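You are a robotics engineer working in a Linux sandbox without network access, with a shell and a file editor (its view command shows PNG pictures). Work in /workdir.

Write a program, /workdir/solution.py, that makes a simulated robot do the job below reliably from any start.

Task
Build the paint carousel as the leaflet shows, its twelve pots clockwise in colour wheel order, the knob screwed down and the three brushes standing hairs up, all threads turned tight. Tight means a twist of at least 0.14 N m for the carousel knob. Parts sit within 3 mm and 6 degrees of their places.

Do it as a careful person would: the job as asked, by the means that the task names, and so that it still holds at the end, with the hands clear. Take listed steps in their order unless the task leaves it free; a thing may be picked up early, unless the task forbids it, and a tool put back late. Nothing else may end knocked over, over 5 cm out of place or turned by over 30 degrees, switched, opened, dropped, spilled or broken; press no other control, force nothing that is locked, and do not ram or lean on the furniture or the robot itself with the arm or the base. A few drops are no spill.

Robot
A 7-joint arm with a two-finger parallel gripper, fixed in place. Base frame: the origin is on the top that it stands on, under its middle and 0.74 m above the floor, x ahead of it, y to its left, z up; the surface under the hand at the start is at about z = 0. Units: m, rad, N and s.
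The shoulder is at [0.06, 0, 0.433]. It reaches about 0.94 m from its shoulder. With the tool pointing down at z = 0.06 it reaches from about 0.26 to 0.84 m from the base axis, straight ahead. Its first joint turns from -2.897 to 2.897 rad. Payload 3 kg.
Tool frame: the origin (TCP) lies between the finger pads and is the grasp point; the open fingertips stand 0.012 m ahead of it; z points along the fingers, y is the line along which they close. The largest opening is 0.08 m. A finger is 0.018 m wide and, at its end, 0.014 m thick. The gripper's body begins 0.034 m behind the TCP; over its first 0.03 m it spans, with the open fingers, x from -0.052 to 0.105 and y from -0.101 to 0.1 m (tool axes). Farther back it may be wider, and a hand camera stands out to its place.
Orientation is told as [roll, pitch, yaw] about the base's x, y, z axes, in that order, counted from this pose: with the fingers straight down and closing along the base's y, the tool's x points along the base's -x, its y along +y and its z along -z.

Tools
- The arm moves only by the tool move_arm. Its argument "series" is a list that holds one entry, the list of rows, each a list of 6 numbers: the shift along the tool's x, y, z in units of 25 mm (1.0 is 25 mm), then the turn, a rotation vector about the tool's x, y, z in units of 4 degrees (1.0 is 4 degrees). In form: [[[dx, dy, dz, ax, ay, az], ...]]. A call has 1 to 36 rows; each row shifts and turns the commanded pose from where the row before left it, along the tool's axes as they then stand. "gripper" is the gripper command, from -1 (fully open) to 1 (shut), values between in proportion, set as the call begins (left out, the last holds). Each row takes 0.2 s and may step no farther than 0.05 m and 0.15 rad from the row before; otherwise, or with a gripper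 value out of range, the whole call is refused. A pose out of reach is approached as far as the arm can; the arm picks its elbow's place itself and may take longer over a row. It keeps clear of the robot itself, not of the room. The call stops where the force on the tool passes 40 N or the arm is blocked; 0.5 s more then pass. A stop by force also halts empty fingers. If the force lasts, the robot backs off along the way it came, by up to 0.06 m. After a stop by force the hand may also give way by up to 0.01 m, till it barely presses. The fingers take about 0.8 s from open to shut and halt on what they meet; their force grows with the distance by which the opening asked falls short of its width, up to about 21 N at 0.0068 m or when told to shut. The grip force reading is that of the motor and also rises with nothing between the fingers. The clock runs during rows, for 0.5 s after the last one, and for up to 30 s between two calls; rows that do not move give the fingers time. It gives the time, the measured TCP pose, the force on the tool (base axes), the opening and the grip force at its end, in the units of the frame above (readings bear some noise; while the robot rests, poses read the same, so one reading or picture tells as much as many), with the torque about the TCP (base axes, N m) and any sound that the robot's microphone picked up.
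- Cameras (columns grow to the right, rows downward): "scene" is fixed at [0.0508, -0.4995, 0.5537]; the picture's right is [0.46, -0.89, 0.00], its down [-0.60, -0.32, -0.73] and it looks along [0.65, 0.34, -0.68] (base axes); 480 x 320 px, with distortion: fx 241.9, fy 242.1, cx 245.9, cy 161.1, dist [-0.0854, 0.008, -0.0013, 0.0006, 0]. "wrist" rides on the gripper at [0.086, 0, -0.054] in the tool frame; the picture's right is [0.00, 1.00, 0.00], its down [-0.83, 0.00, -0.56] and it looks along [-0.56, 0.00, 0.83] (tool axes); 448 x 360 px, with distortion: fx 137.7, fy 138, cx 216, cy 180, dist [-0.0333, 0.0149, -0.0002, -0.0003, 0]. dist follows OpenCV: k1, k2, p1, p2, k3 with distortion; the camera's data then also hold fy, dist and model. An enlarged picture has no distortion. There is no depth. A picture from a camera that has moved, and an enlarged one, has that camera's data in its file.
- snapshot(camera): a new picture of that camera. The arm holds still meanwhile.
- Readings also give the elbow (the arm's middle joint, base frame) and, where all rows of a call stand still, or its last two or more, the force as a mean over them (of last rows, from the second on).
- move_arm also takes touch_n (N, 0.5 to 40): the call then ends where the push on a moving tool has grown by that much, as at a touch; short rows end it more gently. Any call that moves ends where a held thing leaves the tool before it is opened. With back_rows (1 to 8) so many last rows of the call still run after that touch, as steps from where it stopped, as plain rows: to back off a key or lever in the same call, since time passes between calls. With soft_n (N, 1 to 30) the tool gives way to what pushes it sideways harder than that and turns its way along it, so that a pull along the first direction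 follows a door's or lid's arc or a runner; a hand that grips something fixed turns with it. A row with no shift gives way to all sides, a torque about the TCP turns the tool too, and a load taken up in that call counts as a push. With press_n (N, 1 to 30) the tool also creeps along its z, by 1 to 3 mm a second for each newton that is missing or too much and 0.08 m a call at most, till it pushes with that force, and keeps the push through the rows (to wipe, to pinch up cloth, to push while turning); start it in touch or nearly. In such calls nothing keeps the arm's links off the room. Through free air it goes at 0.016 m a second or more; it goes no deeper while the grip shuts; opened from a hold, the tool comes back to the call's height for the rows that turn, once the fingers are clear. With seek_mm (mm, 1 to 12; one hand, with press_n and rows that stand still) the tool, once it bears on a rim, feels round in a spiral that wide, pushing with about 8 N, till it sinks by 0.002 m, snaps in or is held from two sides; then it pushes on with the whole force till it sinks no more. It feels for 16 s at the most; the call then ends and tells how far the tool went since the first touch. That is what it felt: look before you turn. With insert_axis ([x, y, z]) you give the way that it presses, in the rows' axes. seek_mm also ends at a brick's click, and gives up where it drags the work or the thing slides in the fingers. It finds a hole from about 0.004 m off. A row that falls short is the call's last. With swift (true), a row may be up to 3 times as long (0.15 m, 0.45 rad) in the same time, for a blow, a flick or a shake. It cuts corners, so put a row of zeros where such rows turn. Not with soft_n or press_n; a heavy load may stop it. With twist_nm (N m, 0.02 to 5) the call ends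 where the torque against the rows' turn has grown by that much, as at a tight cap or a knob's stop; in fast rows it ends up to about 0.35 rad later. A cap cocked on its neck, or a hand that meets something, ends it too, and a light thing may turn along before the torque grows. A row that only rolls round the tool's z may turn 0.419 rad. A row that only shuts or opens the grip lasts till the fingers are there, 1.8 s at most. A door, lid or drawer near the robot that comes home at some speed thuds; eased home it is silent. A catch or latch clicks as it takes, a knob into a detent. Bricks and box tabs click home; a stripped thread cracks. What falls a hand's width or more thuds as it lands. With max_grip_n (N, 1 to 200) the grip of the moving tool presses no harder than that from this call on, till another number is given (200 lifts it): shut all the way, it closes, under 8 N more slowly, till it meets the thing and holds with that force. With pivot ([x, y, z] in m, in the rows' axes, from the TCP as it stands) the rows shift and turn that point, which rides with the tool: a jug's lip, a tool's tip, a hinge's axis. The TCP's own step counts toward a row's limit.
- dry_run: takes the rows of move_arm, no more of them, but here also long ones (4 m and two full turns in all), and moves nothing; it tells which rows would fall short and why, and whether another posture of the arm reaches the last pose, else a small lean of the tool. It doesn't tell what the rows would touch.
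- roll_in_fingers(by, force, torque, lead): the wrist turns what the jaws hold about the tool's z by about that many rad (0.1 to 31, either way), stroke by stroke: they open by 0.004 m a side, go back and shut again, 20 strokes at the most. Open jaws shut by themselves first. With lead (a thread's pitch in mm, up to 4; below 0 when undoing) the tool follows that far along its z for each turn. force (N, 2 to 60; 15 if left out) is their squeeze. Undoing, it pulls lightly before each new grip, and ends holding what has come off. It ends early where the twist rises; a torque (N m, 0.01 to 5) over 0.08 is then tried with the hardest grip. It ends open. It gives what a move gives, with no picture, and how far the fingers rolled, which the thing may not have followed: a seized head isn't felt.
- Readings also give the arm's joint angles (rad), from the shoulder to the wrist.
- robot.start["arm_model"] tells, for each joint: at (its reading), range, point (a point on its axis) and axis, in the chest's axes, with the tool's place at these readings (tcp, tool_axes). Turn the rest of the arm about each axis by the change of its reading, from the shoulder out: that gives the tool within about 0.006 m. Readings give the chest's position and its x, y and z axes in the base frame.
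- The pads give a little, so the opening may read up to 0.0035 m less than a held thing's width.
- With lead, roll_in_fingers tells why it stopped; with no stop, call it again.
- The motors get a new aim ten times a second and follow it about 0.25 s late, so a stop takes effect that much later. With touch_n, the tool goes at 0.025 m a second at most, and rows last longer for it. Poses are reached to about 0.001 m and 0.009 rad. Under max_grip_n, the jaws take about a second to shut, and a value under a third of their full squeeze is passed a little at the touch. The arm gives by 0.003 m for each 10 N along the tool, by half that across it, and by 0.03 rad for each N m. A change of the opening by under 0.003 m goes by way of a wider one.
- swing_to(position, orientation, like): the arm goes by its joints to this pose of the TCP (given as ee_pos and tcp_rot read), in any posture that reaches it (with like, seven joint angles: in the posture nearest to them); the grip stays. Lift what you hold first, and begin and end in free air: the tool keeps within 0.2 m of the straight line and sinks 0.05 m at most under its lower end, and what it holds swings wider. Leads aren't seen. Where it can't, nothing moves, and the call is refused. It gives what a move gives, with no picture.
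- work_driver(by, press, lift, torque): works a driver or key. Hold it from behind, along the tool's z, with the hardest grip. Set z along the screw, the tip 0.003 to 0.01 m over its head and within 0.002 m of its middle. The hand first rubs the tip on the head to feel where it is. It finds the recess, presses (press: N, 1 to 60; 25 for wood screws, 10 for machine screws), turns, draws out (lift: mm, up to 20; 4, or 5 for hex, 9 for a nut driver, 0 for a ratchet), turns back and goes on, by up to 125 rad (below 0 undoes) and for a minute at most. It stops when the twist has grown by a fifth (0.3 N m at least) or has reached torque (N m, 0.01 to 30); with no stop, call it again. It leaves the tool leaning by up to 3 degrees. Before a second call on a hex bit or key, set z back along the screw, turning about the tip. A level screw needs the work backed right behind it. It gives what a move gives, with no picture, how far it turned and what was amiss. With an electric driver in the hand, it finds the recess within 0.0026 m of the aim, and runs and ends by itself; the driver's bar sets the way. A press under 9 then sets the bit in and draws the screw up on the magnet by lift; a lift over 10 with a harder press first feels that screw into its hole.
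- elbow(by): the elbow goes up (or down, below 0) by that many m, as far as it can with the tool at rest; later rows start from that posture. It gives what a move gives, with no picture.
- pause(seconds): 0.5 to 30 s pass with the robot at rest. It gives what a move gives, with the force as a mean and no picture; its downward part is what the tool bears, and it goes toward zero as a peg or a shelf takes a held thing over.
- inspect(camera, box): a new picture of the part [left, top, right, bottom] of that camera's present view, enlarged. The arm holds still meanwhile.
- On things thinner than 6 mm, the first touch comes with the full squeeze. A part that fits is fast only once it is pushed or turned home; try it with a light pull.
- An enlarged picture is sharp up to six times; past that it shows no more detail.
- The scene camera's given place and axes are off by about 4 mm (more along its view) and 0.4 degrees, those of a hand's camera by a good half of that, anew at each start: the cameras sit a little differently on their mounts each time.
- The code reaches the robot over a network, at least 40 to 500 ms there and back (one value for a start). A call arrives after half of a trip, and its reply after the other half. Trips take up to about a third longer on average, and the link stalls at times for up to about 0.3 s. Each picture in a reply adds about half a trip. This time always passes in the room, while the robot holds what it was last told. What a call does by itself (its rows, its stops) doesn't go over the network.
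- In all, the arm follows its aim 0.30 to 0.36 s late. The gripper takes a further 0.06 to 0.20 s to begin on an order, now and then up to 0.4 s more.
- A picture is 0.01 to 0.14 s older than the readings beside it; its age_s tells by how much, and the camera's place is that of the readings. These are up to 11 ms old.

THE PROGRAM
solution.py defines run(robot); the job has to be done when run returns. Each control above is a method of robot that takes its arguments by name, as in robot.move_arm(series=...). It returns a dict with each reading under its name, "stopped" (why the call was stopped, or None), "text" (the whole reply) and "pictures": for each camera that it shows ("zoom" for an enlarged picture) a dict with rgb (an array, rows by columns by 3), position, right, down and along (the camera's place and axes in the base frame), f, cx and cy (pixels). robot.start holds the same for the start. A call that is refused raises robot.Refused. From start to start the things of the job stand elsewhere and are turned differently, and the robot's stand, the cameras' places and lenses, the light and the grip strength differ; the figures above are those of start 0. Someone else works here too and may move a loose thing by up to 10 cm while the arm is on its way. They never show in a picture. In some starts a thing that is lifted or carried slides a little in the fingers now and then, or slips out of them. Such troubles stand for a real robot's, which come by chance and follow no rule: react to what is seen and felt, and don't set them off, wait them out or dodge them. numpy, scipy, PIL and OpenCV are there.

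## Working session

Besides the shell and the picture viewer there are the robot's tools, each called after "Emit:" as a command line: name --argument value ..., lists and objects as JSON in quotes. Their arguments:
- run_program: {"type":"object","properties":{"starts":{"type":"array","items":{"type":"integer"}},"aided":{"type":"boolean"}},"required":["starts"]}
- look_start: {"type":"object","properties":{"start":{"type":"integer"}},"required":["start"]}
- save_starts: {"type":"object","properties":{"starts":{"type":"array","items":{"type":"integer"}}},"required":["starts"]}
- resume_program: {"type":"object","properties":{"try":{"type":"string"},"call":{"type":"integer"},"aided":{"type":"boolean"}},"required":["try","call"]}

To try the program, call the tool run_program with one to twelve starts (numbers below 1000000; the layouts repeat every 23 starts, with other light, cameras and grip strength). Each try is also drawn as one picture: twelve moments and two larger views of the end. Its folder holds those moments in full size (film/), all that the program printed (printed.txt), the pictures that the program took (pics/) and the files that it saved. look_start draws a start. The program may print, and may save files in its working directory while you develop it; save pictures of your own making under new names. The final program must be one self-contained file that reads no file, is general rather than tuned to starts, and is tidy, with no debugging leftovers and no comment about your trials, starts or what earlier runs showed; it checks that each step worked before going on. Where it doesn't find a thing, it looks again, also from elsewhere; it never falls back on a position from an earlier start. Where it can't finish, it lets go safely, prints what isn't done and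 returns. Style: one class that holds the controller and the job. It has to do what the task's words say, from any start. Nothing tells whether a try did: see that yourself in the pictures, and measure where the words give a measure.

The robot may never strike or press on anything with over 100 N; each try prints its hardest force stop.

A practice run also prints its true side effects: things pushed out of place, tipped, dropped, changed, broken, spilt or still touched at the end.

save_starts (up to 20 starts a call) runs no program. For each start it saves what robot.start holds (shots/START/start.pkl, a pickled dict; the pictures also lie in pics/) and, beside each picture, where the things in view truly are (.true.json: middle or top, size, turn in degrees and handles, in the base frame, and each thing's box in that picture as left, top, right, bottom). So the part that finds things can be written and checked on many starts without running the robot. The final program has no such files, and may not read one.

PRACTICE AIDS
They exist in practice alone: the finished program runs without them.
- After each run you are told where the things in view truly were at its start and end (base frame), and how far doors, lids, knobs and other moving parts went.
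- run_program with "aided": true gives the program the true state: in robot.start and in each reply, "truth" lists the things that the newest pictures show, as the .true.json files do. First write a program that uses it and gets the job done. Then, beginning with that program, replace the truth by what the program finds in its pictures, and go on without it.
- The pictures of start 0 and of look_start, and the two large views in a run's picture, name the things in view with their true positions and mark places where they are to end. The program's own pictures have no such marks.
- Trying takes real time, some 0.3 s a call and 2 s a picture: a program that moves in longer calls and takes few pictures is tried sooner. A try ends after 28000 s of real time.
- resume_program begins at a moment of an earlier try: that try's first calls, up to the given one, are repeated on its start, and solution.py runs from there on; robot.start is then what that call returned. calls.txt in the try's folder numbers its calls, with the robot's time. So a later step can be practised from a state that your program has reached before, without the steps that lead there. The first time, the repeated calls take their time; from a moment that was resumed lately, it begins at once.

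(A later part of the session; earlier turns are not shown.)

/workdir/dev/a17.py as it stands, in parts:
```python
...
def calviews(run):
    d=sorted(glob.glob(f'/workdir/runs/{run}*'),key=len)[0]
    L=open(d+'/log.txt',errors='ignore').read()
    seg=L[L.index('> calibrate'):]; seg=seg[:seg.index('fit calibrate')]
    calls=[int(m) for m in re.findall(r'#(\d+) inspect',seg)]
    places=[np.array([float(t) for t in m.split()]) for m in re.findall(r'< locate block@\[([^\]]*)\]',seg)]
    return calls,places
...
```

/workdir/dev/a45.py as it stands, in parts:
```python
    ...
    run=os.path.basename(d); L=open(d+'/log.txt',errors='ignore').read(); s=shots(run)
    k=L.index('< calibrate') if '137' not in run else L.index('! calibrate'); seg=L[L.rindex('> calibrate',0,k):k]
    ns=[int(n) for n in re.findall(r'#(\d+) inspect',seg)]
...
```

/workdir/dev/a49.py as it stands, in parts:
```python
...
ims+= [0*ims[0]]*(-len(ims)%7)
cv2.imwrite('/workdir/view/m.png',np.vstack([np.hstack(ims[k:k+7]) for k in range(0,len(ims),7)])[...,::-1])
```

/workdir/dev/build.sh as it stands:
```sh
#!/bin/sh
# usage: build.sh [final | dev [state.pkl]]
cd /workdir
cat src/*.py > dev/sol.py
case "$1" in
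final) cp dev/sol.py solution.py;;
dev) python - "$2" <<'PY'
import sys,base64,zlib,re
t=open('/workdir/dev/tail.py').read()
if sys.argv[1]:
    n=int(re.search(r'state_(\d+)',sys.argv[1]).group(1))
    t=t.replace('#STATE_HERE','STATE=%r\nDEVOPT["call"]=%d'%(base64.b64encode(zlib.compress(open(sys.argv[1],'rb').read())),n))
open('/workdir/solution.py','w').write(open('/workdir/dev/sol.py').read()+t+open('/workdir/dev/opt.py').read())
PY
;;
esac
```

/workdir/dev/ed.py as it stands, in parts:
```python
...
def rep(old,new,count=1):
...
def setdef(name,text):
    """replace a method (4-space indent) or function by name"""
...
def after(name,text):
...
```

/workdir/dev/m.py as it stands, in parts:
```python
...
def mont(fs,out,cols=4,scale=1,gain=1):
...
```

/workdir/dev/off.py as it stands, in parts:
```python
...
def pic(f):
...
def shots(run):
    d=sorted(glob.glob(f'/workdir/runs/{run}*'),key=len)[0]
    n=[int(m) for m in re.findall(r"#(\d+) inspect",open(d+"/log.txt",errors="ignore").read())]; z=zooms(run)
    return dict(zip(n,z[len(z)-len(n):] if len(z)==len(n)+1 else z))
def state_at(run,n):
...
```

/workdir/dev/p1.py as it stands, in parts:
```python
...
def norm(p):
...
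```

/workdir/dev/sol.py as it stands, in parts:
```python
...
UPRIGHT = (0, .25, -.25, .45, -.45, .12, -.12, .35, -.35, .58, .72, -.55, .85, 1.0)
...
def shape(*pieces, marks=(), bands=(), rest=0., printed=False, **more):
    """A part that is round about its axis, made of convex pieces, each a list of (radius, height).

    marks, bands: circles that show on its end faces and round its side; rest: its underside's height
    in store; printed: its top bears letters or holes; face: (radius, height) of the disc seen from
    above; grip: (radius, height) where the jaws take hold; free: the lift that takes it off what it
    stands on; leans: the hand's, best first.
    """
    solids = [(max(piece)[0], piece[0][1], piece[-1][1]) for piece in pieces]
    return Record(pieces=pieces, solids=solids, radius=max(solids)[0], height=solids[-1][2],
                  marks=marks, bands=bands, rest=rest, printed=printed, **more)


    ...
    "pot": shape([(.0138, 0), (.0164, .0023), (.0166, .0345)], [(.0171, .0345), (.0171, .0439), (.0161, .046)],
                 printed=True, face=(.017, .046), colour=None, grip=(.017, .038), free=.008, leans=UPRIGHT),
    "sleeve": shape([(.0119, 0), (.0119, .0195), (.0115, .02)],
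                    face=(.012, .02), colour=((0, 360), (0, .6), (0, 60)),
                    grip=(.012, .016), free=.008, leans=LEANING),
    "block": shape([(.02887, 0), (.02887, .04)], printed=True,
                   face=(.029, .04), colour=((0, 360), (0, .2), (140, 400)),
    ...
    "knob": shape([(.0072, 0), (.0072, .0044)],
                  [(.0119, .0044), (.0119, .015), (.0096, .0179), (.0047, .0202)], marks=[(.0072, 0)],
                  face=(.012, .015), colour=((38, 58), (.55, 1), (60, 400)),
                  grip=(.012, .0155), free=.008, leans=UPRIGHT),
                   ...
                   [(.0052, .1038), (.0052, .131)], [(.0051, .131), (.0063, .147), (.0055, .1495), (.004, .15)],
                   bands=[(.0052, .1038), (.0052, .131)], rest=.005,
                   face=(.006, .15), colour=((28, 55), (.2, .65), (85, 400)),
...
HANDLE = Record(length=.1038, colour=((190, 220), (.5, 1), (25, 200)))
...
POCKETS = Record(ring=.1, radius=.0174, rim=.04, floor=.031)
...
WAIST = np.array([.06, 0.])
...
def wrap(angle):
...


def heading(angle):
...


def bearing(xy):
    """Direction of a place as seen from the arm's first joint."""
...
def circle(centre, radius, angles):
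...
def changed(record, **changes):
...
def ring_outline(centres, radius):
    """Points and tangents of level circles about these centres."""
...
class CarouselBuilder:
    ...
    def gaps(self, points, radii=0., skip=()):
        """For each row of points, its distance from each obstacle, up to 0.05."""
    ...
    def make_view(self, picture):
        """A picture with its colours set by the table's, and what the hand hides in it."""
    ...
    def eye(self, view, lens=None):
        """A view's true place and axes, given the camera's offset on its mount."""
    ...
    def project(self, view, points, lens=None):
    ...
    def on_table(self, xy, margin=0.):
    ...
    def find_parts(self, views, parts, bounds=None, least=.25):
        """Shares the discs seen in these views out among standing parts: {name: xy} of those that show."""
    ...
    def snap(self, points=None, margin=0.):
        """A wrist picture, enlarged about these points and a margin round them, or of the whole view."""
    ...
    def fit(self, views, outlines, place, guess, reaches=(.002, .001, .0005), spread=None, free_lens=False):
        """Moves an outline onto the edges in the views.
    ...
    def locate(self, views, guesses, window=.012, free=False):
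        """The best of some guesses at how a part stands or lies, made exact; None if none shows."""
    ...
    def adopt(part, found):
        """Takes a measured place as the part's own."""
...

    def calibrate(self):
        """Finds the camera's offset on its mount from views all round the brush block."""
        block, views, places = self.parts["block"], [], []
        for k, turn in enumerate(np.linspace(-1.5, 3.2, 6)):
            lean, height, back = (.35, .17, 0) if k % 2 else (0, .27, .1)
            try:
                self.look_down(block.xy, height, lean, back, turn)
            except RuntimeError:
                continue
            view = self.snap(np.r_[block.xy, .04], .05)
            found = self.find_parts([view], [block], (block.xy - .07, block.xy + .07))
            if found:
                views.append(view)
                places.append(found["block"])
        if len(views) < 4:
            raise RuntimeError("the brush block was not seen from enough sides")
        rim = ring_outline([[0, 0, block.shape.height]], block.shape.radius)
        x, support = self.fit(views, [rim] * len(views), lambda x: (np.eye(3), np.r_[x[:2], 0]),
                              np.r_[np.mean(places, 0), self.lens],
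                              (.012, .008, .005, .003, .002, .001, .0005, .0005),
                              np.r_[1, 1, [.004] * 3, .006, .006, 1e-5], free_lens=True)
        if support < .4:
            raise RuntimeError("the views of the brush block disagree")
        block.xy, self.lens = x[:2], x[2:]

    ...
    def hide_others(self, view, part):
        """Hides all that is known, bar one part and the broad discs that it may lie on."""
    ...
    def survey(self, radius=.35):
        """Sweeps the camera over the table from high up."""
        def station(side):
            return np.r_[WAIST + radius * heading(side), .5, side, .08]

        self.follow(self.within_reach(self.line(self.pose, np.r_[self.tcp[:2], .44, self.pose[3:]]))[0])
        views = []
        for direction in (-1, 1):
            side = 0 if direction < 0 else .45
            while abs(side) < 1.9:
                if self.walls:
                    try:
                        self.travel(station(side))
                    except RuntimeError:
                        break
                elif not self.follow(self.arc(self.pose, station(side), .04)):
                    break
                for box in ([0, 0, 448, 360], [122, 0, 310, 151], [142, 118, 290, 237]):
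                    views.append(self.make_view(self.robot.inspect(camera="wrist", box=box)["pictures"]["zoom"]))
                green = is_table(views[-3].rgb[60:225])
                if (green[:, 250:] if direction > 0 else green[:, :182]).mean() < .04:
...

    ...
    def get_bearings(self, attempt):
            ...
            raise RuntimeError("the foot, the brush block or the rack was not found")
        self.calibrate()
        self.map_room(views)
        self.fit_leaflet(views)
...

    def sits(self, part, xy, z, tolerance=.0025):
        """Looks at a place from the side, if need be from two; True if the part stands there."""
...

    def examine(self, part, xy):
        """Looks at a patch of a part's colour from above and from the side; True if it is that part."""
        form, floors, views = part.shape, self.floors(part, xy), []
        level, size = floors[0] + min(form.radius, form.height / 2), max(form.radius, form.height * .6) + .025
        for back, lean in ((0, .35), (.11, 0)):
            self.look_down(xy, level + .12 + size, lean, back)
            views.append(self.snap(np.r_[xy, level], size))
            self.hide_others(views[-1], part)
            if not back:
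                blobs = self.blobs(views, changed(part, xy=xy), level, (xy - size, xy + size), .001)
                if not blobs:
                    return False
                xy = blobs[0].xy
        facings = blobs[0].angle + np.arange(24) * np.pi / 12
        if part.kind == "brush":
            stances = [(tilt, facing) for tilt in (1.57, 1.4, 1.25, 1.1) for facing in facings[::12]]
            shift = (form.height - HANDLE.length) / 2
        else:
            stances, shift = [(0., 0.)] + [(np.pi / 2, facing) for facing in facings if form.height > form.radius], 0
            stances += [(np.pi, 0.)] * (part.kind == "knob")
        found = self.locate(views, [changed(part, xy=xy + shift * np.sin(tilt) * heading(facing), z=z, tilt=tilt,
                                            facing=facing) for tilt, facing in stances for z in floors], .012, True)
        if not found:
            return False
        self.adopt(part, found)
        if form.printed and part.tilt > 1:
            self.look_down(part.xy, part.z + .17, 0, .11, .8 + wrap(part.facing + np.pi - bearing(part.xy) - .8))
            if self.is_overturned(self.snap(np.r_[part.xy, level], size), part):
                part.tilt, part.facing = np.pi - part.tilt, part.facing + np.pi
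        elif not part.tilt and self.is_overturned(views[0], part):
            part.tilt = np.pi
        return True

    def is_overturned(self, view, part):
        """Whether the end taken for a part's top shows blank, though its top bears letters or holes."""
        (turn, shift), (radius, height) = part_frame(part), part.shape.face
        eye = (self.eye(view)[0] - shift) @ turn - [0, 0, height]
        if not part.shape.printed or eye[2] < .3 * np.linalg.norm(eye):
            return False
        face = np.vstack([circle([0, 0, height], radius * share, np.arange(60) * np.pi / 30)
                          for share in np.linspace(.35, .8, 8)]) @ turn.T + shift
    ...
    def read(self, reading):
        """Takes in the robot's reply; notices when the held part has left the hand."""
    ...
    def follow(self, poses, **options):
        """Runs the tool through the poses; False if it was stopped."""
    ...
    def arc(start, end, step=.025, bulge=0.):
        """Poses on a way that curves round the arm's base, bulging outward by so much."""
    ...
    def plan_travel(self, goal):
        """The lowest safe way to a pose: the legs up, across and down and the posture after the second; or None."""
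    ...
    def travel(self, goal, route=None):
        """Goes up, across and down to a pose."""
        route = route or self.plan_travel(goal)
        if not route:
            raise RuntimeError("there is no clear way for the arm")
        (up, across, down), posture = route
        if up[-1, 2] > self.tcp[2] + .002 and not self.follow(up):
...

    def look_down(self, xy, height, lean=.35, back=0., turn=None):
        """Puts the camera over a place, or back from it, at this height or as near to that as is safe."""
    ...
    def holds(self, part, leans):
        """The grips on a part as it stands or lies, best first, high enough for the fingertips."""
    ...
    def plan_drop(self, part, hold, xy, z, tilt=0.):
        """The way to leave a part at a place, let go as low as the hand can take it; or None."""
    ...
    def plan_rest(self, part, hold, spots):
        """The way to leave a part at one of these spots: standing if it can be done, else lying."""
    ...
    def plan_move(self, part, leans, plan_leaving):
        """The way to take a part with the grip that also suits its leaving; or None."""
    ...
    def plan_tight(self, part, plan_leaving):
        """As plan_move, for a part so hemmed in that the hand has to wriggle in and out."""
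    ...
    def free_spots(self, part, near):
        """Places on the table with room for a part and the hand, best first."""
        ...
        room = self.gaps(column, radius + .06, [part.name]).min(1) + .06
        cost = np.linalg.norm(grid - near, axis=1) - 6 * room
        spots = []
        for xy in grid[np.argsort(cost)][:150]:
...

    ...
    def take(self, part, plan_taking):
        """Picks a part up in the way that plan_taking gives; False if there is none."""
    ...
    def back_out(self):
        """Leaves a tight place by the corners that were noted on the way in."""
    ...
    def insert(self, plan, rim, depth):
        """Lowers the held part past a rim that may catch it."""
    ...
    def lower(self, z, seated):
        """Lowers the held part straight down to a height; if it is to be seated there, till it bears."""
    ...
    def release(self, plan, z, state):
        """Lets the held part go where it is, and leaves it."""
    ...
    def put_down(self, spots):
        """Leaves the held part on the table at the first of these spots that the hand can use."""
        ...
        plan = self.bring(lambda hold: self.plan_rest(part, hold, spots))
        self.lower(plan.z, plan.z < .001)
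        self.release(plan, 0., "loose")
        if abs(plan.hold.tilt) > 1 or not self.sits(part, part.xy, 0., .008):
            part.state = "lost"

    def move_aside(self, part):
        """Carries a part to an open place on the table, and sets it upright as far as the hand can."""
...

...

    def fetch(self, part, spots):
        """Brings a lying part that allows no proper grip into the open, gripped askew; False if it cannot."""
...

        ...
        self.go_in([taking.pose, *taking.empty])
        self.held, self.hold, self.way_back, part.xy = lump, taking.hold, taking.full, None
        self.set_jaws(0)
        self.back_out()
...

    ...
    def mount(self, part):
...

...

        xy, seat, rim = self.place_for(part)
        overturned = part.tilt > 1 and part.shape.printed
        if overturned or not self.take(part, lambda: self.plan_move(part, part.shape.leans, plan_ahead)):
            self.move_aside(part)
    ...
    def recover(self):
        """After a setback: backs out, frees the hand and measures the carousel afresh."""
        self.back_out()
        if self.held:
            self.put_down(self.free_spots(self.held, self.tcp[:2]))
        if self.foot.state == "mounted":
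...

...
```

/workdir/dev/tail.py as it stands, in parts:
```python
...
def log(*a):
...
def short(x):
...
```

```bash
cd /workdir/dev; cat > t1.py <<'E'
from off import *
import re
out=[]
for R in ['047_start219','047_start221']:
    S=shots(R); L=open(f'../runs/{R}/log.txt',errors='ignore').read()
    seg=L[L.index('> calibrate'):L.index('fit calibrate')]
    ns=[int(n) for n in re.findall(r'#(\d+) inspect',seg)]
    c=state_at(R,ns[-1]+5); block=c.parts['block']
    c.lens=np.zeros(6)
    views=[c.make_view(pic(S[n])) for n in ns]
    places=[c.find_parts([v],[block],(block.xy-.07,block.xy+.07)).get('block') for v in views]
    print(ns,places)
    rim = ring_outline([[0, 0, block.shape.height]], block.shape.radius)
    for k in [None]+list(range(len(views))):
        vs=[v for j,v in enumerate(views) if j!=k]
        x,s=c.fit(vs,[rim]*len(vs),lambda x:(np.eye(3),np.r_[x[:2],0]),np.r_[np.mean([p for p in places if p is not None],0),c.lens],(.012,.008,.005,.003,.002,.001,.0005,.0005),np.r_[1,1,[.004]*3,.006,.006,1e-5],free_lens=True)
        print(k,x,s)
        if k is None:
            for j,v in enumerate(views):
                im=v.rgb.astype(np.uint8)[...,::-1].copy()
                for p in c.project(v,rim[0]+np.r_[x[:2],0],x[2:]): cv2.circle(im,tuple(np.int32(p)),1,(255,0,255),-1)
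                cv2.imwrite(f'/tmp/c{R}{j}.png',im); out.append(f'/tmp/c{R}{j}.png')
mont(out,'/workdir/view/m.png',6,.45)
E
python t1.py
```

```text
[29, 31, 33, 35, 37, 40] [array([ 0.2578, -0.1027]), array([ 0.2538, -0.1007]), array([ 0.2538, -0.1047]), array([ 0.2538, -0.1027]), array([ 0.2558, -0.1067]), array([ 0.2578, -0.1087])]
None [ 0.2548 -0.104  -0.0012  0.0032 -0.0035 -0.0027 -0.0008 -0.    ] 0.3125
0 [ 0.255  -0.1036 -0.0013  0.0035 -0.0034 -0.0023 -0.0003 -0.    ] 0.34375
1 [ 0.2548 -0.1039 -0.0018  0.0017 -0.0038  0.0033 -0.0025 -0.    ] 0.40625
2 [ 0.255  -0.1036 -0.0012  0.0035 -0.0035 -0.0028  0.0001 -0.    ] 0.4375
3 [ 0.2549 -0.1039 -0.001   0.0032 -0.0034 -0.0025 -0.     -0.    ] 0.4375
4 [ 0.2549 -0.1031 -0.0008  0.0038 -0.0033 -0.0076  0.0018 -0.    ] 0.09375
5 [ 0.2548 -0.1038 -0.0017  0.0018 -0.0037  0.0024 -0.0017 -0.    ] 0.21875
[25, 27, 29, 31, 33, 36] [array([ 0.3012, -0.0359]), array([ 0.3032, -0.0359]), array([ 0.3032, -0.0339]), array([ 0.3012, -0.0339]), array([ 0.3012, -0.0359]), array([ 0.3012, -0.0339])]
None [ 0.302  -0.0354 -0.0011 -0.0021  0.001   0.0019 -0.0053  0.    ] 0.25
0 [ 0.302  -0.0354 -0.0011 -0.002   0.001   0.0016 -0.0057  0.    ] 0.25
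1 [ 0.3023 -0.0351 -0.0014 -0.0018  0.0011  0.0014 -0.0051  0.    ] 0.71875
2 [ 0.302  -0.0354 -0.0006 -0.0027  0.0009  0.0064 -0.0016  0.    ] 0.375
3 [ 0.3022 -0.035  -0.0016 -0.0021  0.0009  0.0025 -0.0059  0.    ] 0.3125
4 [ 0.302  -0.0354 -0.0006 -0.0028  0.0009  0.0069 -0.0017  0.    ] 0.28236937522888184
5 [ 0.3022 -0.0351 -0.0009 -0.0016  0.0011  0.0005 -0.0036  0.    ] 0.4375
```

View /workdir/view/m.png

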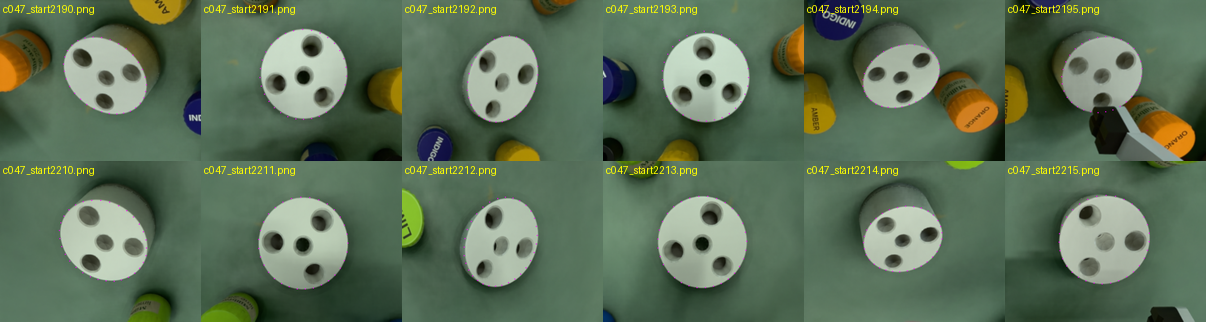

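```bash
cd /workdir/dev; cat > t1.py <<'E'
from off import *
import time
R='047_start222'; S=shots(R); c=state_at(R,586); part=c.parts['knob']
print(part.xy)
for ns,xy in (([586,589],[.18,.3925]),([594],[.18,.3925]),([597],[.18,.3925]),([619],[.0965,.38]),([624],[.0965,.38]),([619,624],[.0965,.38]),([564],[.176,.383]),([833,837],[.3853,.4545])):
    views=[c.make_view(pic(S[n])) for n in ns]; xy=np.array(xy); z=.04*(ns[0]>800)
    facings=np.arange(24)*np.pi/12
    for st in ([(0.,0.)],[(np.pi,0)],[(.752,f) for f in facings],[(np.pi/2,f) for f in facings],[(0.,0.),(np.pi,0)]+[(t,f) for t in (.752,np.pi/2) for f in facings]):
        f=c.locate(views,[changed(part,xy=xy,z=z,tilt=t,facing=a) for t,a in st],.012,True)
        print(ns,len(st),round(st[0][0],2),f and (f.xy,round(f.z,4),round(f.tilt,2),round(f.facing,2),round(float(f.score),2)))
E
python t1.py
```

```text
[0.1769 0.3819]
[586, 589] 1 0.0 (array([0.1801, 0.3931]), np.float64(0.0031), 0.0, np.float64(-1.59), 0.42)
[586, 589] 1 3.14 (array([0.1798, 0.3931]), 0.0, 3.14, np.float64(2.79), 0.42)
[586, 589] 24 0.75 (array([0.1802, 0.3929]), 0.0, np.float64(0.69), np.float64(1.27), 0.88)
[586, 589] 24 1.57 (array([0.1789, 0.3931]), 0.0, np.float64(1.36), np.float64(3.14), 0.39)
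[586, 589] 50 0.0 (array([0.1802, 0.3929]), 0.0, np.float64(0.69), np.float64(1.27), 0.88)
[594] 1 0.0 (array([0.1826, 0.3928]), np.float64(0.0083), np.float64(0.24), np.float64(-0.09), 0.77)
[594] 1 3.14 (array([0.1824, 0.3928]), np.float64(0.0079), np.float64(2.89), np.float64(3.08), 0.59)
[594] 24 0.75 (array([0.1801, 0.3925]), 0.0, np.float64(0.66), np.float64(1.29), 0.96)
[594] 24 1.57 (array([0.1826, 0.3925]), np.float64(0.0093), 1.57, np.float64(-2.88), 0.62)
[594] 50 0.0 (array([0.1801, 0.3925]), 0.0, np.float64(0.66), np.float64(1.29), 0.96)
[597] 1 0.0 (array([0.1832, 0.3928]), np.float64(0.0099), np.float64(0.26), np.float64(-0.02), 0.71)
[597] 1 3.14 (array([0.1798, 0.3925]), 0.0, 3.14, np.float64(-1.94), 0.48)
[597] 24 0.75 (array([0.18  , 0.3926]), 0.0, np.float64(0.67), np.float64(1.35), 0.93)
[597] 24 1.57 (array([0.1826, 0.3927]), np.float64(0.0058), np.float64(1.37), np.float64(0.01), 0.64)
[597] 50 0.0 (array([0.18  , 0.3926]), 0.0, np.float64(0.67), np.float64(1.35), 0.93)
[619] 1 0.0 (array([0.0959, 0.3776]), 0.0, np.float64(0.22), np.float64(2.76), 0.59)
[619] 1 3.14 (array([0.096 , 0.3771]), 0.0, np.float64(2.94), np.float64(0.05), 0.49)
[619] 24 0.75 (array([0.0969, 0.3789]), 0.0, np.float64(0.7), np.float64(-0.34), 0.71)
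[619] 24 1.57 (array([0.097 , 0.3815]), 0.0, 1.57, np.float64(2.1), 0.92)
[619] 50 0.0 (array([0.0969, 0.3789]), 0.0, np.float64(0.7), np.float64(-0.34), 0.71)
[624] 1 0.0 (array([0.0966, 0.3795]), 0.0, np.float64(0.22), np.float64(3.09), 0.59)
[624] 1 3.14 (array([0.0967, 0.3796]), 0.0, 3.14, np.float64(0.36), 0.51)
[624] 24 0.75 (array([0.0972, 0.3804]), 0.0, np.float64(0.75), np.float64(-0.35), 0.8)
[624] 24 1.57 (array([0.0969, 0.3818]), 0.0, 1.57, np.float64(2.11), 0.94)
[624] 50 0.0 (array([0.0972, 0.3804]), 0.0, np.float64(0.75), np.float64(-0.35), 0.8)
[619, 624] 1 0.0 (array([0.0967, 0.3794]), 0.0, 0.0, np.float64(2.63), 0.51)
[619, 624] 1 3.14 (array([0.0959, 0.3772]), 0.0, 3.14, np.float64(-0.95), 0.48)
[619, 624] 24 0.75 (array([0.0971, 0.3796]), 0.0, np.float64(0.7), np.float64(-0.36), 0.67)
[619, 624] 24 1.57 (array([0.0969, 0.3816]), 0.0, 1.57, np.float64(2.11), 0.88)
[619, 624] 50 0.0 (array([0.0971, 0.3796]), 0.0, np.float64(0.7), np.float64(-0.36), 0.67)
[564] 1 0.0 (array([0.1767, 0.3831]), 0.0, 0.0, np.float64(1.7), 0.93)
[564] 1 3.14 (array([0.1763, 0.3832]), 0.0, 3.14, np.float64(2.74), 0.77)
[564] 24 0.75 (array([0.1733, 0.3846]), 0.0, np.float64(0.68), np.float64(2.83), 0.83)
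[564] 24 1.57 (array([0.1707, 0.3863]), np.float64(0.0067), 1.57, np.float64(1.3), 0.62)
[564] 50 0.0 (array([0.1767, 0.3831]), 0.0, 0.0, np.float64(1.7), 0.93)
[833, 837] 1 0.0 None
[833, 837] 1 3.14 (array([0.3866, 0.4542]), 0.04, 3.14, np.float64(-0.36), 0.36)
[833, 837] 24 0.75 (array([0.3861, 0.4547]), 0.04, np.float64(0.67), np.float64(-1.67), 0.46)
[833, 837] 24 1.57 (array([0.3862, 0.4547]), 0.04, 1.57, np.float64(2.45), 0.68)
[833, 837] 50 0.0 (array([0.3862, 0.4547]), 0.04, 1.57, np.float64(2.45), 0.57)
```

```bash
cd /workdir; sed -n '/def gaps/,/^    def hand_gaps/p' src/*.py; sed -n '/def on_table/,/^$/p;/def open_ground/,/^$/p;/def standing/,/^$/p' src/*.py; sed -n 25,40p src/10_head.py
```

```text
    def gaps(self, points, radii=0., skip=()):
        """For each row of points, its distance from each obstacle, up to 0.05."""
        cylinders, blocks = self.obstacles(skip)
        points = points.astype(np.float32)
        radii = np.broadcast_to(np.float32(radii), points.shape[1:2])
        low, high = points.min(0) - radii[:, None] - .05, points.max(0) + radii[:, None] + .05
        result = np.full((len(points), len(cylinders) + len(blocks)), .05)
        for k, (x, y, radius, bottom, top) in enumerate(cylinders):
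            near = ((low < [x + radius, y + radius, top]) & (high > [x - radius, y - radius, bottom])).all(1)
            if near.any():
                p = points[:, near]
                across = np.hypot(p[..., 0] - x, p[..., 1] - y) - radius
                along = np.maximum(bottom - p[..., 2], p[..., 2] - top)
                distance = np.where((across > 0) & (along > 0), np.hypot(across, along),
                                    np.maximum(across, along))
                result[:, k] = (distance - radii[near]).min(1)
        for k, planes in enumerate(blocks, len(cylinders)):
            distance = np.max([points @ plane[:3] - plane[3] for plane in np.float32(planes)], 0)
            result[:, k] = (distance - radii).min(1)
        return np.minimum(result, .05)

    def hand_gaps(self, tcp, tool, opening, load=None, skip=()):
    def standing(self):
        """The parts that stand about on the table, the foot and the brushes apart."""
        return [part for part in self.parts.values()
                if part.state == "loose" and not part.tilt and part.kind not in ("foot", "brush")]

    def on_table(self, xy, margin=0.):
        return (xy @ self.table[:, :2].T - self.table[:, 3] < -margin).all(-1)

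    def open_ground(self, xy):
        """Where on the table a loose thing can be."""
        offset = xy - self.leaflet.middle
        behind = ((offset @ self.leaflet.back > -.005)
                  & (np.abs(offset @ self.leaflet.along) < self.leaflet.half))
        under = ((xy > np.add(STAND.low[:2], .003)) & (xy < np.subtract(STAND.high[:2], .003))).all(-1)
        return self.on_table(xy, .005) & ~behind & ~under

TABLE_RGB = np.float32([85, 112, 90])

UPRIGHT = (0, .25, -.25, .45, -.45, .12, -.12, .35, -.35, .58, .72, -.55, .85, 1.0)
LEANING = (.72, .85, .45, .25, 0, -.25, -.45)


def shape(*pieces, marks=(), bands=(), rest=0., printed=False, **more):
    """A part that is round about its axis, made of convex pieces, each a list of (radius, height).

    marks, bands: circles that show on its end faces and round its side; rest: its underside's height
    in store; printed: its top bears letters or holes; face: (radius, height) of the disc seen from
    above; grip: (radius, height) where the jaws take hold; free: the lift that takes it off what it
    stands on; leans: the hand's, best first.
    """
    solids = [(max(piece)[0], piece[0][1], piece[-1][1]) for piece in pieces]
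    return Record(pieces=pieces, solids=solids, radius=max(solids)[0], height=solids[-1][2],
```

```bash
cd /workdir; cp -r src dev/src_0557; python - <<'E'
import sys; sys.path.insert(0,'dev')
from ed import *
rep('''def shape(*pieces, marks=(), bands=(), rest=0., printed=False, **more):''','''def shape(*pieces, marks=(), bands=(), rest=0., printed=False, tilts=(), **more):''')
rep('''    in store; printed: its top bears letters or holes; face: (radius, height) of the disc seen from
    above; grip: (radius, height) where the jaws take hold; free: the lift that takes it off what it
    stands on; leans: the hand's, best first.''','''    in store; printed: its top bears letters or holes; tilts: at which it can come to rest after a fall;
    face: (radius, height) of the disc seen from above; grip: (radius, height) where the jaws take hold;
    free: the lift that takes it off what it stands on; leans: the hand's, best first.''')
rep('''rest=rest, printed=printed, **more)''','''rest=rest, printed=printed, tilts=tilts, **more)''')
rep('''                 printed=True, face=(.017, .046), colour=None, grip=(.017, .038), free=.008, leans=UPRIGHT),''',
'''                 printed=True, tilts=[LYING], face=(.017, .046), colour=None,
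                 grip=(.017, .038), free=.008, leans=UPRIGHT),''')
rep('''(.0115, .02)],\n''','''(.0115, .02)], tilts=[LYING],\n''')
rep('''(.02887, .04)], printed=True,''','''(.02887, .04)], printed=True, tilts=[LYING],''')
rep('''marks=[(.0072, 0)],
                  face=(.012, .015),''','''marks=[(.0072, 0)],
                  tilts=[.68, LYING, np.pi], face=(.012, .015),''')
rep('''(.0052, .131)], rest=.005,''','''(.0052, .131)], rest=.005, tilts=[LYING, 1.4, 1.25, 1.1],''')
rep('''LEANING = (.72, .85, .45, .25, 0, -.25, -.45)
''','''LEANING = (.72, .85, .45, .25, 0, -.25, -.45)
LYING = np.pi / 2
''')
setdef('examine','''
    def examine(self, part, xy):
        """Looks at a patch of a part's colour from above and from the side; True if it is that part."""
        def guesses(tilt):
            count = 1 if tilt % np.pi == 0 else 2 if brush else 24
            shift = brush * (form.height - HANDLE.length) / 2 * np.sin(tilt)
            return [changed(part, xy=xy + shift * heading(facing), z=z, tilt=tilt, facing=facing)
                    for facing in blobs[0].angle + np.arange(count) * 2 * np.pi / count for z in floors]

        form, floors, brush, views = part.shape, self.floors(part, xy), part.kind == "brush", []
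        level, size = floors[0] + min(form.radius, form.height / 2), max(form.radius, form.height * .6) + .025
        for back, lean in ((0, .35), (.11, 0)):
            self.look_down(xy, level + .12 + size, lean, back)
            views.append(self.snap(np.r_[xy, level], size))
            self.hide_others(views[-1], part)
            if not back:
                blobs = self.blobs(views, changed(part, xy=xy), level, (xy - size, xy + size), .001)
                if not blobs:
                    return False
                xy = blobs[0].xy
        fits = [self.locate(views, guesses(tilt), .012, True) for tilt in [0.] * (not brush) + [*form.tilts]]
        found = max(filter(None, fits), key=lambda fit: fit.score, default=None)
        if not found or part.kind == "knob" and found.score < .5:
            return False
        self.adopt(part, found)
        if form.printed and part.tilt > 1:
            self.tell_ends(part)
        elif not part.tilt and self.is_overturned(views[0], part):
            part.tilt = np.pi
        return True

    def tell_ends(self, part):
        """Finds out which end of a lying part is its top, by a look at one end or else at the other."""
        for _ in range(2):
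            with suppress(RuntimeError):
                self.look_down(part.xy, part.z + .17, 0, .11, .8 + wrap(part.facing + np.pi - bearing(part.xy) - .8))
                if not self.is_overturned(self.snap(np.r_[part.xy, part.z + part.shape.radius], .053), part):
                    return
                part.tilt, part.facing = np.pi - part.tilt, part.facing + np.pi
                return
            part.tilt, part.facing = np.pi - part.tilt, part.facing + np.pi
''')
# neater tell_ends
setdef('tell_ends','''
    def tell_ends(self, part):
        """Finds out which end of a lying part is its top, by a look at one end or else at the other."""
        ends = [changed(part), changed(part, tilt=np.pi - part.tilt, facing=part.facing + np.pi)]
        for guess, other in (ends, ends[::-1]):
            with suppress(RuntimeError):
                self.look_down(part.xy, part.z + .17, 0, .11, .8 + wrap(guess.facing + np.pi - bearing(part.xy) - .8))
                view = self.snap(np.r_[part.xy, part.z + part.shape.radius], part.shape.height + .01)
                return self.adopt(part, other if self.is_overturned(view, guess) else guess)
''')
rep('''        if abs(plan.hold.tilt) > 1 or not self.sits(part, part.xy, 0., .008):''','''        if abs(plan.hold.tilt) > 1 or part.kind == "knob" or not self.sits(part, part.xy, 0., .008):''')
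rep('''        overturned = part.tilt > 1 and part.shape.printed
        if overturned or not''','''        fallen = part.tilt > .3 and (part.kind == "knob" or part.tilt > 1 and part.shape.printed)
        if fallen or not''')
setdef('move_aside','''
    def move_aside(self, part, neighbours=3):
        """Carries a part to an open place on the table, and sets it upright as far as the hand can.

        If pots hem it in, up to so many of these neighbours are carried off first.
        """
        def plan_leaving(hold):
            return self.plan_rest(part, hold, spots[:3])

        spots = self.free_spots(part, part.xy)
        if self.take(part, lambda: self.plan_move(part, UPRIGHT, plan_leaving) or self.plan_tight(part, plan_leaving)):
            self.put_down(spots)
            return
        if part.tilt and self.fetch(part, spots):
            return
        near = [pot for pot in self.pots
                if pot is not part and pot.state != "lost" and np.linalg.norm(pot.xy - part.xy) < .075]
        if not (near and neighbours):
            part.state = "lost"
            raise RuntimeError(f"the hand cannot get at the {part.name}")
        self.move_aside(min(near, key=lambda pot: np.linalg.norm(pot.xy - part.xy)), 0)
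        self.move_aside(part, neighbours - 1)
''')
rep('''        self.held, self.hold, self.way_back, part.xy = lump, taking.hold, taking.full, None
''','''        self.held, self.hold, self.way_back = lump, taking.hold, taking.full
        part.state, part.xy = "lost", None
''')
rep('''        cost = np.linalg.norm(grid - near, axis=1) - 6 * room
''','''        aloft = self.gaps(np.c_[grid, np.full(len(grid), .33)][:, None], .2, [part.name]).min(1)
        cost = np.linalg.norm(grid - near, axis=1) - 6 * room - 3 * aloft - .1 * self.on_table(grid, .17)
''')
rep('''        route = route or self.plan_travel(goal)
        if not route:
            raise RuntimeError("there is no clear way for the arm")
''','''        route = route or self.plan_travel(goal) or self.detour(goal)
        if not route:
            raise RuntimeError("there is no clear way for the arm")
''')
after('travel','''
    def detour(self, goal):
        """Goes out over the middle of the table and turns the hand there; returns the route on to the goal."""
        side = bearing(np.mean(self.bounds, 0))
        for pose in (self.pose, goal):
            stop = np.r_[WAIST + .45 * heading(side), .4, side + pose[3] - bearing(pose), pose[4]]
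            route = self.plan_travel(stop)
            if route:
                self.travel(stop, route)
        return self.plan_travel(goal)
''')
rep('''                if self.walls:
                    try:
                        self.travel(station(side))
                    except RuntimeError:
                        break
                elif not self.follow(self.arc(self.pose, station(side), .04)):
                    break
''','''                if not reach(station(side)):
                    break
''')
rep('''            return np.r_[WAIST + radius * heading(side), .5, side, .08]

''','''            return np.r_[WAIST + radius * heading(side), .5, side, .08]

        def reach(pose):
            if not self.walls:
                return self.follow(self.arc(self.pose, pose, .04))
            route = self.plan_travel(pose)
            with suppress(RuntimeError):
                if route:
                    self.travel(pose, route)
                    return True
            return False

''')
rep('''        self.calibrate()
''','''        self.calibrate(.4 / attempt)
''')
rep('''    def calibrate(self):
        """Finds the camera's offset on its mount from views all round the brush block."""''','''    def calibrate(self, least):
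        """Finds the camera's offset on its mount from views all round the brush block, with at least this support."""''')
rep('''        if support < .4:
            raise RuntimeError("the views of the brush block disagree")''','''        if support < least:
            raise RuntimeError("the views of the brush block disagree")''')
rep('''        """After a setback: backs out, frees the hand and measures the carousel afresh."""
        self.back_out()
''','''        """After a setback: backs out, frees the hand and measures the carousel afresh."""
        self.follow([self.pose])
        self.back_out()
''')
E
sh dev/build.sh; grep -n "tilts\|LYING" src/*.py | cut -c1-140; awk 'length>120' dev/sol.py; sed -n '/def obstacles/,/def gaps/p' src/*.py
```

```text
src/10_head.py:29:LYING = np.pi / 2
src/10_head.py:32:def shape(*pieces, marks=(), bands=(), rest=0., printed=False, tilts=(), **more):
src/10_head.py:36:    in store; printed: its top bears letters or holes; tilts: at which it can come to rest after a fall;
src/10_head.py:42:                  marks=marks, bands=bands, rest=rest, printed=printed, tilts=tilts, **more)
src/10_head.py:56:                 printed=True, tilts=[LYING], face=(.017, .046), colour=None,
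src/10_head.py:58:    "sleeve": shape([(.0119, 0), (.0119, .0195), (.0115, .02)], tilts=[LYING],
src/10_head.py:61:    "block": shape([(.02887, 0), (.02887, .04)], printed=True, tilts=[LYING],
src/10_head.py:66:                  tilts=[.68, LYING, np.pi], face=(.012, .015), colour=((38, 58), (.55, 1), (60, 400)),
src/10_head.py:70:                   bands=[(.0052, .1038), (.0052, .131)], rest=.005, tilts=[LYING, 1.4, 1.25, 1.1],
src/45_search.py:101:        fits = [self.locate(views, guesses(tilt), .012, True) for tilt in [0.] * (not brush) + [*form.tilts]]
src/50_move.py:324:        tilts = (np.pi / 2, -np.pi / 2)
src/50_move.py:325:        tilts = tilts + (1.2, -1.2) if part.kind == "brush" else (0., .2, -.2, .35, -.35) + tilts
src/50_move.py:326:        for tilt in tilts:
    def obstacles(self, skip=()):
        """Upright cylinders (x, y, radius, bottom, top) and convex blocks (rows of planes)."""
        low, high = np.array(STAND.low), np.array(STAND.high)
        cylinders = STAND_COLUMNS + self.reserved
        blocks = [box_planes((low + high)[:2] / 2, 0, (high - low)[:2] / 2, low[2], high[2])]
        for part in self.parts.values():
            if part.state == "held" or part.xy is None or part.name in skip:
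                continue
            if part.tilt:
                turn, shift = part_frame(part)
                planes = box_planes(np.zeros(2), 0, [part.shape.radius] * 2, 0, part.shape.height)
                normals = planes[:, :3] @ turn.T
                blocks.append(np.c_[normals, planes[:, 3] + normals @ shift])
            else:
                cylinders += [(*part.xy, r, part.z + z0, part.z + z1) for r, z0, z1 in part.shape.solids]
        if self.parts["washer"].home is not None:
            cylinders.append((*self.parts["washer"].home, PEG.radius, 0, PEG.top))
        if self.rack:
            blocks.append(box_planes(self.rack.xy, self.rack.angle, RACK.half, 0, RACK.top))
        if self.leaflet:
            blocks += leaflet_blocks(self.leaflet)
        return cylinders, blocks + [-wall[None] for wall in self.walls]

    def gaps(self, points, radii=0., skip=()):
```

```bash
cd /workdir; python - <<'E'
import sys; sys.path.insert(0,'dev')
from ed import *
rep('''        """After a setback: backs out, frees the hand and measures the carousel afresh."""
        self.follow([self.pose])
''','''        """After a setback: backs out, frees the hand and measures the carousel afresh."""
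        self.follow([self.pose + [0, 0, .002, 0, 0]])  # The first move after a slip is cut short.
''')
E
sh dev/build.sh; cd dev; cat simall.sh; cat > t1.py <<'E'
from off import *
import time
c=state_at('047_start220',140); print([(p.name,p.state) for p in c.parts.values()][:4])
for n in ('lime','sleeve','green'): print(n,c.parts[n].xy,np.array(c.free_spots(c.parts[n],c.parts[n].xy)).round(2).tolist())
c=state_at('047_start220',851); p=c.parts['lime']; print(p.xy,p.tilt,np.array(c.free_spots(p,p.xy)).round(2).tolist())
c=state_at('047_start222',838); k=c.parts['knob']; print(k.xy,k.z,k.tilt,k.facing,k.state)
spots=c.free_spots(k,k.xy)
def can(part):
    pl=lambda h:c.plan_rest(part,h,spots[:3])
    t=time.time(); a=c.plan_move(part,UPRIGHT,pl); b=a or c.plan_tight(part,pl); print(part.name,a and a.cost,b and b.cost,time.time()-t); return b
for i in range(4):
    if can(k): break
    radius, half = k.shape.radius, np.hypot(k.shape.radius, k.shape.height / 2)
    lump = changed(k, tilt=0., shape=shape([(half, 0), (half, 2 * radius)], grip=(half, radius), free=.008))
    t=c.plan_move(lump,UPRIGHT,lambda h:Record(cost=0)); print('fetch',t and t.cost)
    if t: break
    pot=min([p for p in c.pots if p.state=='mounted'],key=lambda p:np.linalg.norm(p.xy-k.xy)); print(np.linalg.norm(pot.xy-k.xy))
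    can(pot); xy=pot.xy; pot.state='loose'; pot.xy=spots[3+i%3]; pot.z=0
    pl=c.plan_drop(pot,next(c.holds(pot,[0.])),xy,POCKETS.floor); print('back',pl and pl.cost)
E
python t1.py
```

```text
#!/bin/sh
cd /workdir/dev; export OMP_NUM_THREADS=1 OPENBLAS_NUM_THREADS=1
python sim.py ${1:-0} 0 2 4 6 8 10 12 14 16 18 20 22 > /tmp/s0.txt 2>&1 & python sim.py ${1:-0} 1 3 5 7 9 11 13 15 17 19 21 > /tmp/s1.txt 2>&1; wait
cat /tmp/s0.txt /tmp/s1.txt | grep -v "^ " | sort -n | tr -d "'" | sed 's/Setback: the //g; s/Not done: \([a-z0-9 ]*\).*/STOP \1/'
[('foot', 'mounted'), ('washer', 'mounted'), ('turntable', 'loose'), ('red', 'loose')]
lime [0.2649 0.4379] [[0.61, 0.08], [0.39, -0.0], [0.59, 0.02], [0.59, 0.14], [0.67, 0.08], [0.65, 0.02]]
sleeve [0.1497 0.3537] [[0.61, 0.08], [0.41, -0.02], [0.47, -0.02], [0.59, 0.14], [0.67, 0.08], [0.53, -0.02]]
green [0.4097 0.3344] [[0.61, 0.08], [0.59, 0.02], [0.59, 0.14], [0.67, 0.08], [0.65, 0.02], [0.39, -0.0]]
[-0.1764  0.4797] 1.5707963267948966 [[-0.11, 0.44], [-0.05, 0.42], [0.01, 0.36], [-0.15, 0.5], [-0.15, 0.38], [-0.07, 0.36]]
[0.3861 0.4547] 0.04 1.5707963267948966 2.458581360981903 loose
knob None None 0.0706479549407959
fetch None
0.02984816888803798
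violet 5.651330653168397 5.651330653168397 0.3758683204650879
back 5.651330653168397
knob None None 0.06968116760253906
fetch None
0.04287685748405966
indigo 2.3765964705438267 2.3765964705438267 0.502232551574707
back 4.198944444326956
knob None None 0.06721901893615723
fetch None
0.06156939973249881
magenta 1.5838157288500834 1.5838157288500834 0.28362512588500977
back 1.5838157288500834
knob None None 0.06492161750793457
fetch None
0.07987140381876161
blue 0.0620630016924214 0.0620630016924214 0.10905766487121582
back 0.0620630016924214
```

```bash
cd /workdir; sed -n '/STATE_HERE/,$p' dev/tail.py | head -70; ls runs/047_start222/state_05* runs/047_start220/state_04*; (time sh dev/simall.sh) 2>&1 | tail -30
```

```text
#STATE_HERE
np.set_printoptions(precision=4, suppress=True, linewidth=220)
LOG = open("log.txt", "w")
DEPTH = [0]


def log(*a):
    LOG.write("  " * DEPTH[0] + " ".join(str(x) for x in a) + "\n"); LOG.flush()


def short(x):
    if isinstance(x, Record):
        if hasattr(x, "name"): return x.name + ("" if not hasattr(x, "score") else "@%s z%.4f t%.2f f%.2f s%.2f" % (x.xy, x.z, x.tilt, x.facing, x.score))
        if hasattr(x, "rgb"): return "view"
        if hasattr(x, "pose"): return "plan(%s cost %.2f z %.3f tilt %.2f n%d/%d)" % (x.pose, x.cost, getattr(x, "z", -1), x.hold.tilt, len(x.full), len(x.empty))
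        if hasattr(x, "offset"): return "hold(%s %.3f)" % (x.offset, x.lean)
        return "rec"
    if callable(x): return "fn"
    if isinstance(x, (list, tuple)) and len(x) > 4: return "[%d]" % len(x)
    if isinstance(x, (list, tuple)): return "[" + ",".join(short(y) for y in x[:8]) + "]"
    if isinstance(x, dict): return "{" + ",".join(k + ":" + short(v) for k, v in x.items()) + "}"
    if isinstance(x, np.ndarray): return str(x) if x.size < 14 and x.dtype != object else "arr%s" % (x.shape,)
    if isinstance(x, (float, np.floating)): return "%.4f" % x
    return str(x)


class Spy:
    def __init__(self, robot):
        self._r, self.n, self.start, self.Refused, self.truth = robot, DEVOPT.get("call", 0), robot.start, robot.Refused, {}
        self.keep(robot.start)

    def keep(self, r):
        t = r.get("truth")
        if t:
            for th in (t["things"] if isinstance(t, dict) else t):
                self.truth[th["name"]] = (self.n, th)

    def __getattr__(self, name):
        f = getattr(self._r, name)

        def call(**k):
            self.n += 1
            r = f(**k)
            self.keep(r)
            a = {q: v for q, v in k.items() if q != "series"}
            if name == "inspect": log("#%d inspect" % self.n, a["box"])
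            else:
                log("#%d %s t=%.0f rows=%s" % (self.n, name, r["t"], len(k["series"][0]) if "series" in k else ""), short(a) if name != "swing_to" else "", r["ee_pos"], "F", r.get("mean force", r["ft_force"]), "T", r["ft_torque"], "w", r["gripper_width"], r["finger_force"],
                    "STOP " + r["stopped"][:60] if r["stopped"] else "", {q: v for q, v in r.items() if q not in ("t", "ee_pos", "tcp_rot", "ft_force", "mean force", "ft_torque", "gripper_width", "finger_force", "joint angles", "elbow", "chest position", "chest axes", "stopped", "text", "pictures", "truth") and "joints allow" not in q} or "",
                    *[l for l in r["text"].split("\n") if "sound" in l or "heard" in l])
            return r
        return call


NAMES = {"foot": "carousel foot", "washer": "bronze washer", "turntable": "pot turntable", "sleeve": "spacer sleeve", "block": "brush block", "knob": "carousel knob"}
QUIET = set("grips go_in hide_fixtures hide_brushes measure_brush sight_post holds leads_up standing undone outline_in slide_onto fit_part hide_others floors berths plan_rest free_spots back_out grip fit_turned search_hold within_reach plan_travel colour_share edge_score plan_drop sharpen set_post view_held forward inverse obstacles gaps hand_gaps pose_gaps arm_gaps load_points load make_view balance hide eye project chart on_table open_ground edges read follow line arc go feel settle set_jaws way_out plan_reach jaw_opening usual_hold pose_for underside loose hide_tall hide_part snap fit".split())


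def wrapm(name, f):
    def g(self, *a, **k):
        if name in ("step",):
            d = {q: v for q, v in self.__dict__.items() if q not in ("robot", "reading", "views")}
            pickle.dump(d, open("state_%04d.pkl" % self.robot.n, "wb"))
        log(">", name, *[short(x) + (" " + x.state if name == "step" else "") for x in a], *["%s=%s" % (q, short(v)) for q, v in k.items()])
        DEPTH[0] += 1; t = time.process_time()
        try:
            r = f(self, *a, **k)
        except Exception as e:
            DEPTH[0] -= 1
            log("! %s %r" % (name, e)); raise
runs/047_start220/state_0419.pkl
runs/047_start220/state_0444.pkl
runs/047_start222/state_0527.pkl
runs/047_start222/state_0557.pkl
runs/047_start222/state_0580.pkl
runs/047_start222/state_0589.pkl
0 22s [aside red, turn 0.61 green, b-0.72, brush 1 leave 7.2 z0.000 l0.48] [brush 1 has missed its hole, Setback: lost brush 1, STOP brush 1
1 17s [aside orange, aside knob] [Setback: lost knob, STOP knob
2 16s [aside amber, aside knob] [Setback: lost knob, STOP knob
3 30s [aside orange, aside lime, turn 0.59 green, aside knob] [Setback: lost knob, STOP knob
4 22s [aside amber, aside violet, aside knob] [Setback: lost knob, STOP knob
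5 48s [aside yellow, aside indigo, aside sleeve, knob take 5.8 SW, aside knob, teal take 1.2 SW] [Setback: lost knob, STOP knob
6 60s [aside violet, turn 0.83 lime, magenta take 0.8 SW, b-0.72, brush 1 leave 7.3 z0.000 l0.48] [brush 1 has missed its hole, Setback: lost brush 1, STOP brush 1
7 36s [aside yellow, aside blue, aside violet, aside block, red take 0.9 SW, b-0.72, brush 1 leave 7.2 z0.000 l0.48] [brush 1 has missed its hole, Setback: lost brush 1, STOP brush 1
8 41s [aside teal, aside sleeve, aside magenta, b-0.72, brush 1 leave 7.2 z0.000 l0.48] [brush 1 has missed its hole, Setback: lost brush 1, STOP brush 1
9 26s [aside orange, aside yellow, aside green, aside block, aside sleeve, b-0.55, brush 1 leave 7.3 z0.000 l0.65] [brush 1 has missed its hole, Setback: lost brush 1, STOP brush 1
10 24s [turn 0.67 lime, b-0.72, brush 1 leave 7.3 z0.000 l0.48] [brush 1 has missed its hole, Setback: lost brush 1, STOP brush 1
11 21s [aside orange, aside sleeve, aside knob, red take 3.3 SW, green take 0.3 SW] [Setback: lost knob, STOP knob
12 35s [aside knob, red take 0.2 SW, orange take 1.9 SW] [Setback: lost knob, STOP knob
13 31s [aside lime, aside green, aside block, aside sleeve, b-0.72, brush 1 leave 7.4 z0.000 l0.48] [brush 1 has missed its hole, Setback: lost brush 1, STOP brush 1
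14 25s [aside blue, aside sleeve, turn 0.75 lime, b-0.72, brush 1 leave 7.2 z0.000 l0.48] [brush 1 has missed its hole, Setback: lost brush 1, STOP brush 1
15 46s [aside sleeve, orange take 0.5 SW, turn -0.89 lime, b-0.72, brush 1 leave 7.2 z0.000 l0.48] [brush 1 has missed its hole, Setback: lost brush 1, STOP brush 1
16 23s [aside lime, aside knob, turn 0.76 lime] [Setback: lost knob, STOP knob
17 25s [knob take 5.6 SW, aside knob] [Setback: lost knob, STOP knob
18 25s [b-0.72, brush 1 leave 7.2 z0.000 l0.48] [brush 1 has missed its hole, Setback: lost brush 1, STOP brush 1
19 20s [aside orange, aside amber, aside green, aside indigo, aside knob, violet take 2.0 SW] [Setback: lost knob, STOP knob
20 29s [aside coral, aside sleeve, turn 0.64 green, aside knob] [Setback: lost knob, STOP knob
21 28s [aside amber, b-0.72, brush 1 leave 7.2 z0.000 l0.48] [brush 1 has missed its hole, Setback: lost brush 1, STOP brush 1
22 37s [aside blue, aside violet, aside sleeve, turn 0.58 green, b-0.72, brush 1 leave 7.4 z0.000 l0.48] [brush 1 has missed its hole, Setback: lost brush 1, STOP brush 1

real	5m59.822s
user	10m24.337s
sys	0m7.038s
```

```bash
cd /workdir; python - <<'E'
import sys; sys.path.insert(0,'dev')
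from ed import *
rep('''        self.lower(plan.z, plan.z < .001)
        self.release(plan, 0., "loose")
        if abs(plan.hold.tilt) > 1 or part.kind == "knob" or not self.sits(part, part.xy, 0., .008):''','''        may_lie = abs(plan.hold.tilt) > 1 or part.kind == "knob" and (part.tilt or plan.hold.tilt)
        self.lower(plan.z, plan.z < .001)
        self.release(plan, 0., "loose")
        if may_lie or not self.sits(part, part.xy, 0., .008):''')
E
sed -n '/^def run/,$p' dev/tail.py; grep -a -n "step knob" runs/047_start222/log.txt | head -3
```

```text
def run(robot):
    spy = Spy(robot)
    try:
        if STATE:
            c = CarouselBuilder.__new__(CarouselBuilder)
            c.__dict__.update(pickle.loads(zlib.decompress(base64.b64decode(STATE))))
            for p in c.parts.values(): p.shape = SHAPES[p.kind]
            c.robot = spy; c.read(spy.start)
        else:
            c = CarouselBuilder(spy)
        DEVOPT.get("pre", lambda c: None)(c)
        c.build()
    except Exception:
        log(traceback.format_exc()); print(traceback.format_exc()[-120:])
    log("cpu total %.0f" % time.process_time())
1627:  > step knob loose
1697:  > step knob lost
1729:  > step knob loose
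```

```bash
cd /workdir; sed -i 's/^        if STATE:$/        if STATE and robot.start["t"] > 5:/' dev/tail.py; sh dev/build.sh dev runs/047_start222/state_0580.pkl
```

```text
(no output)
```

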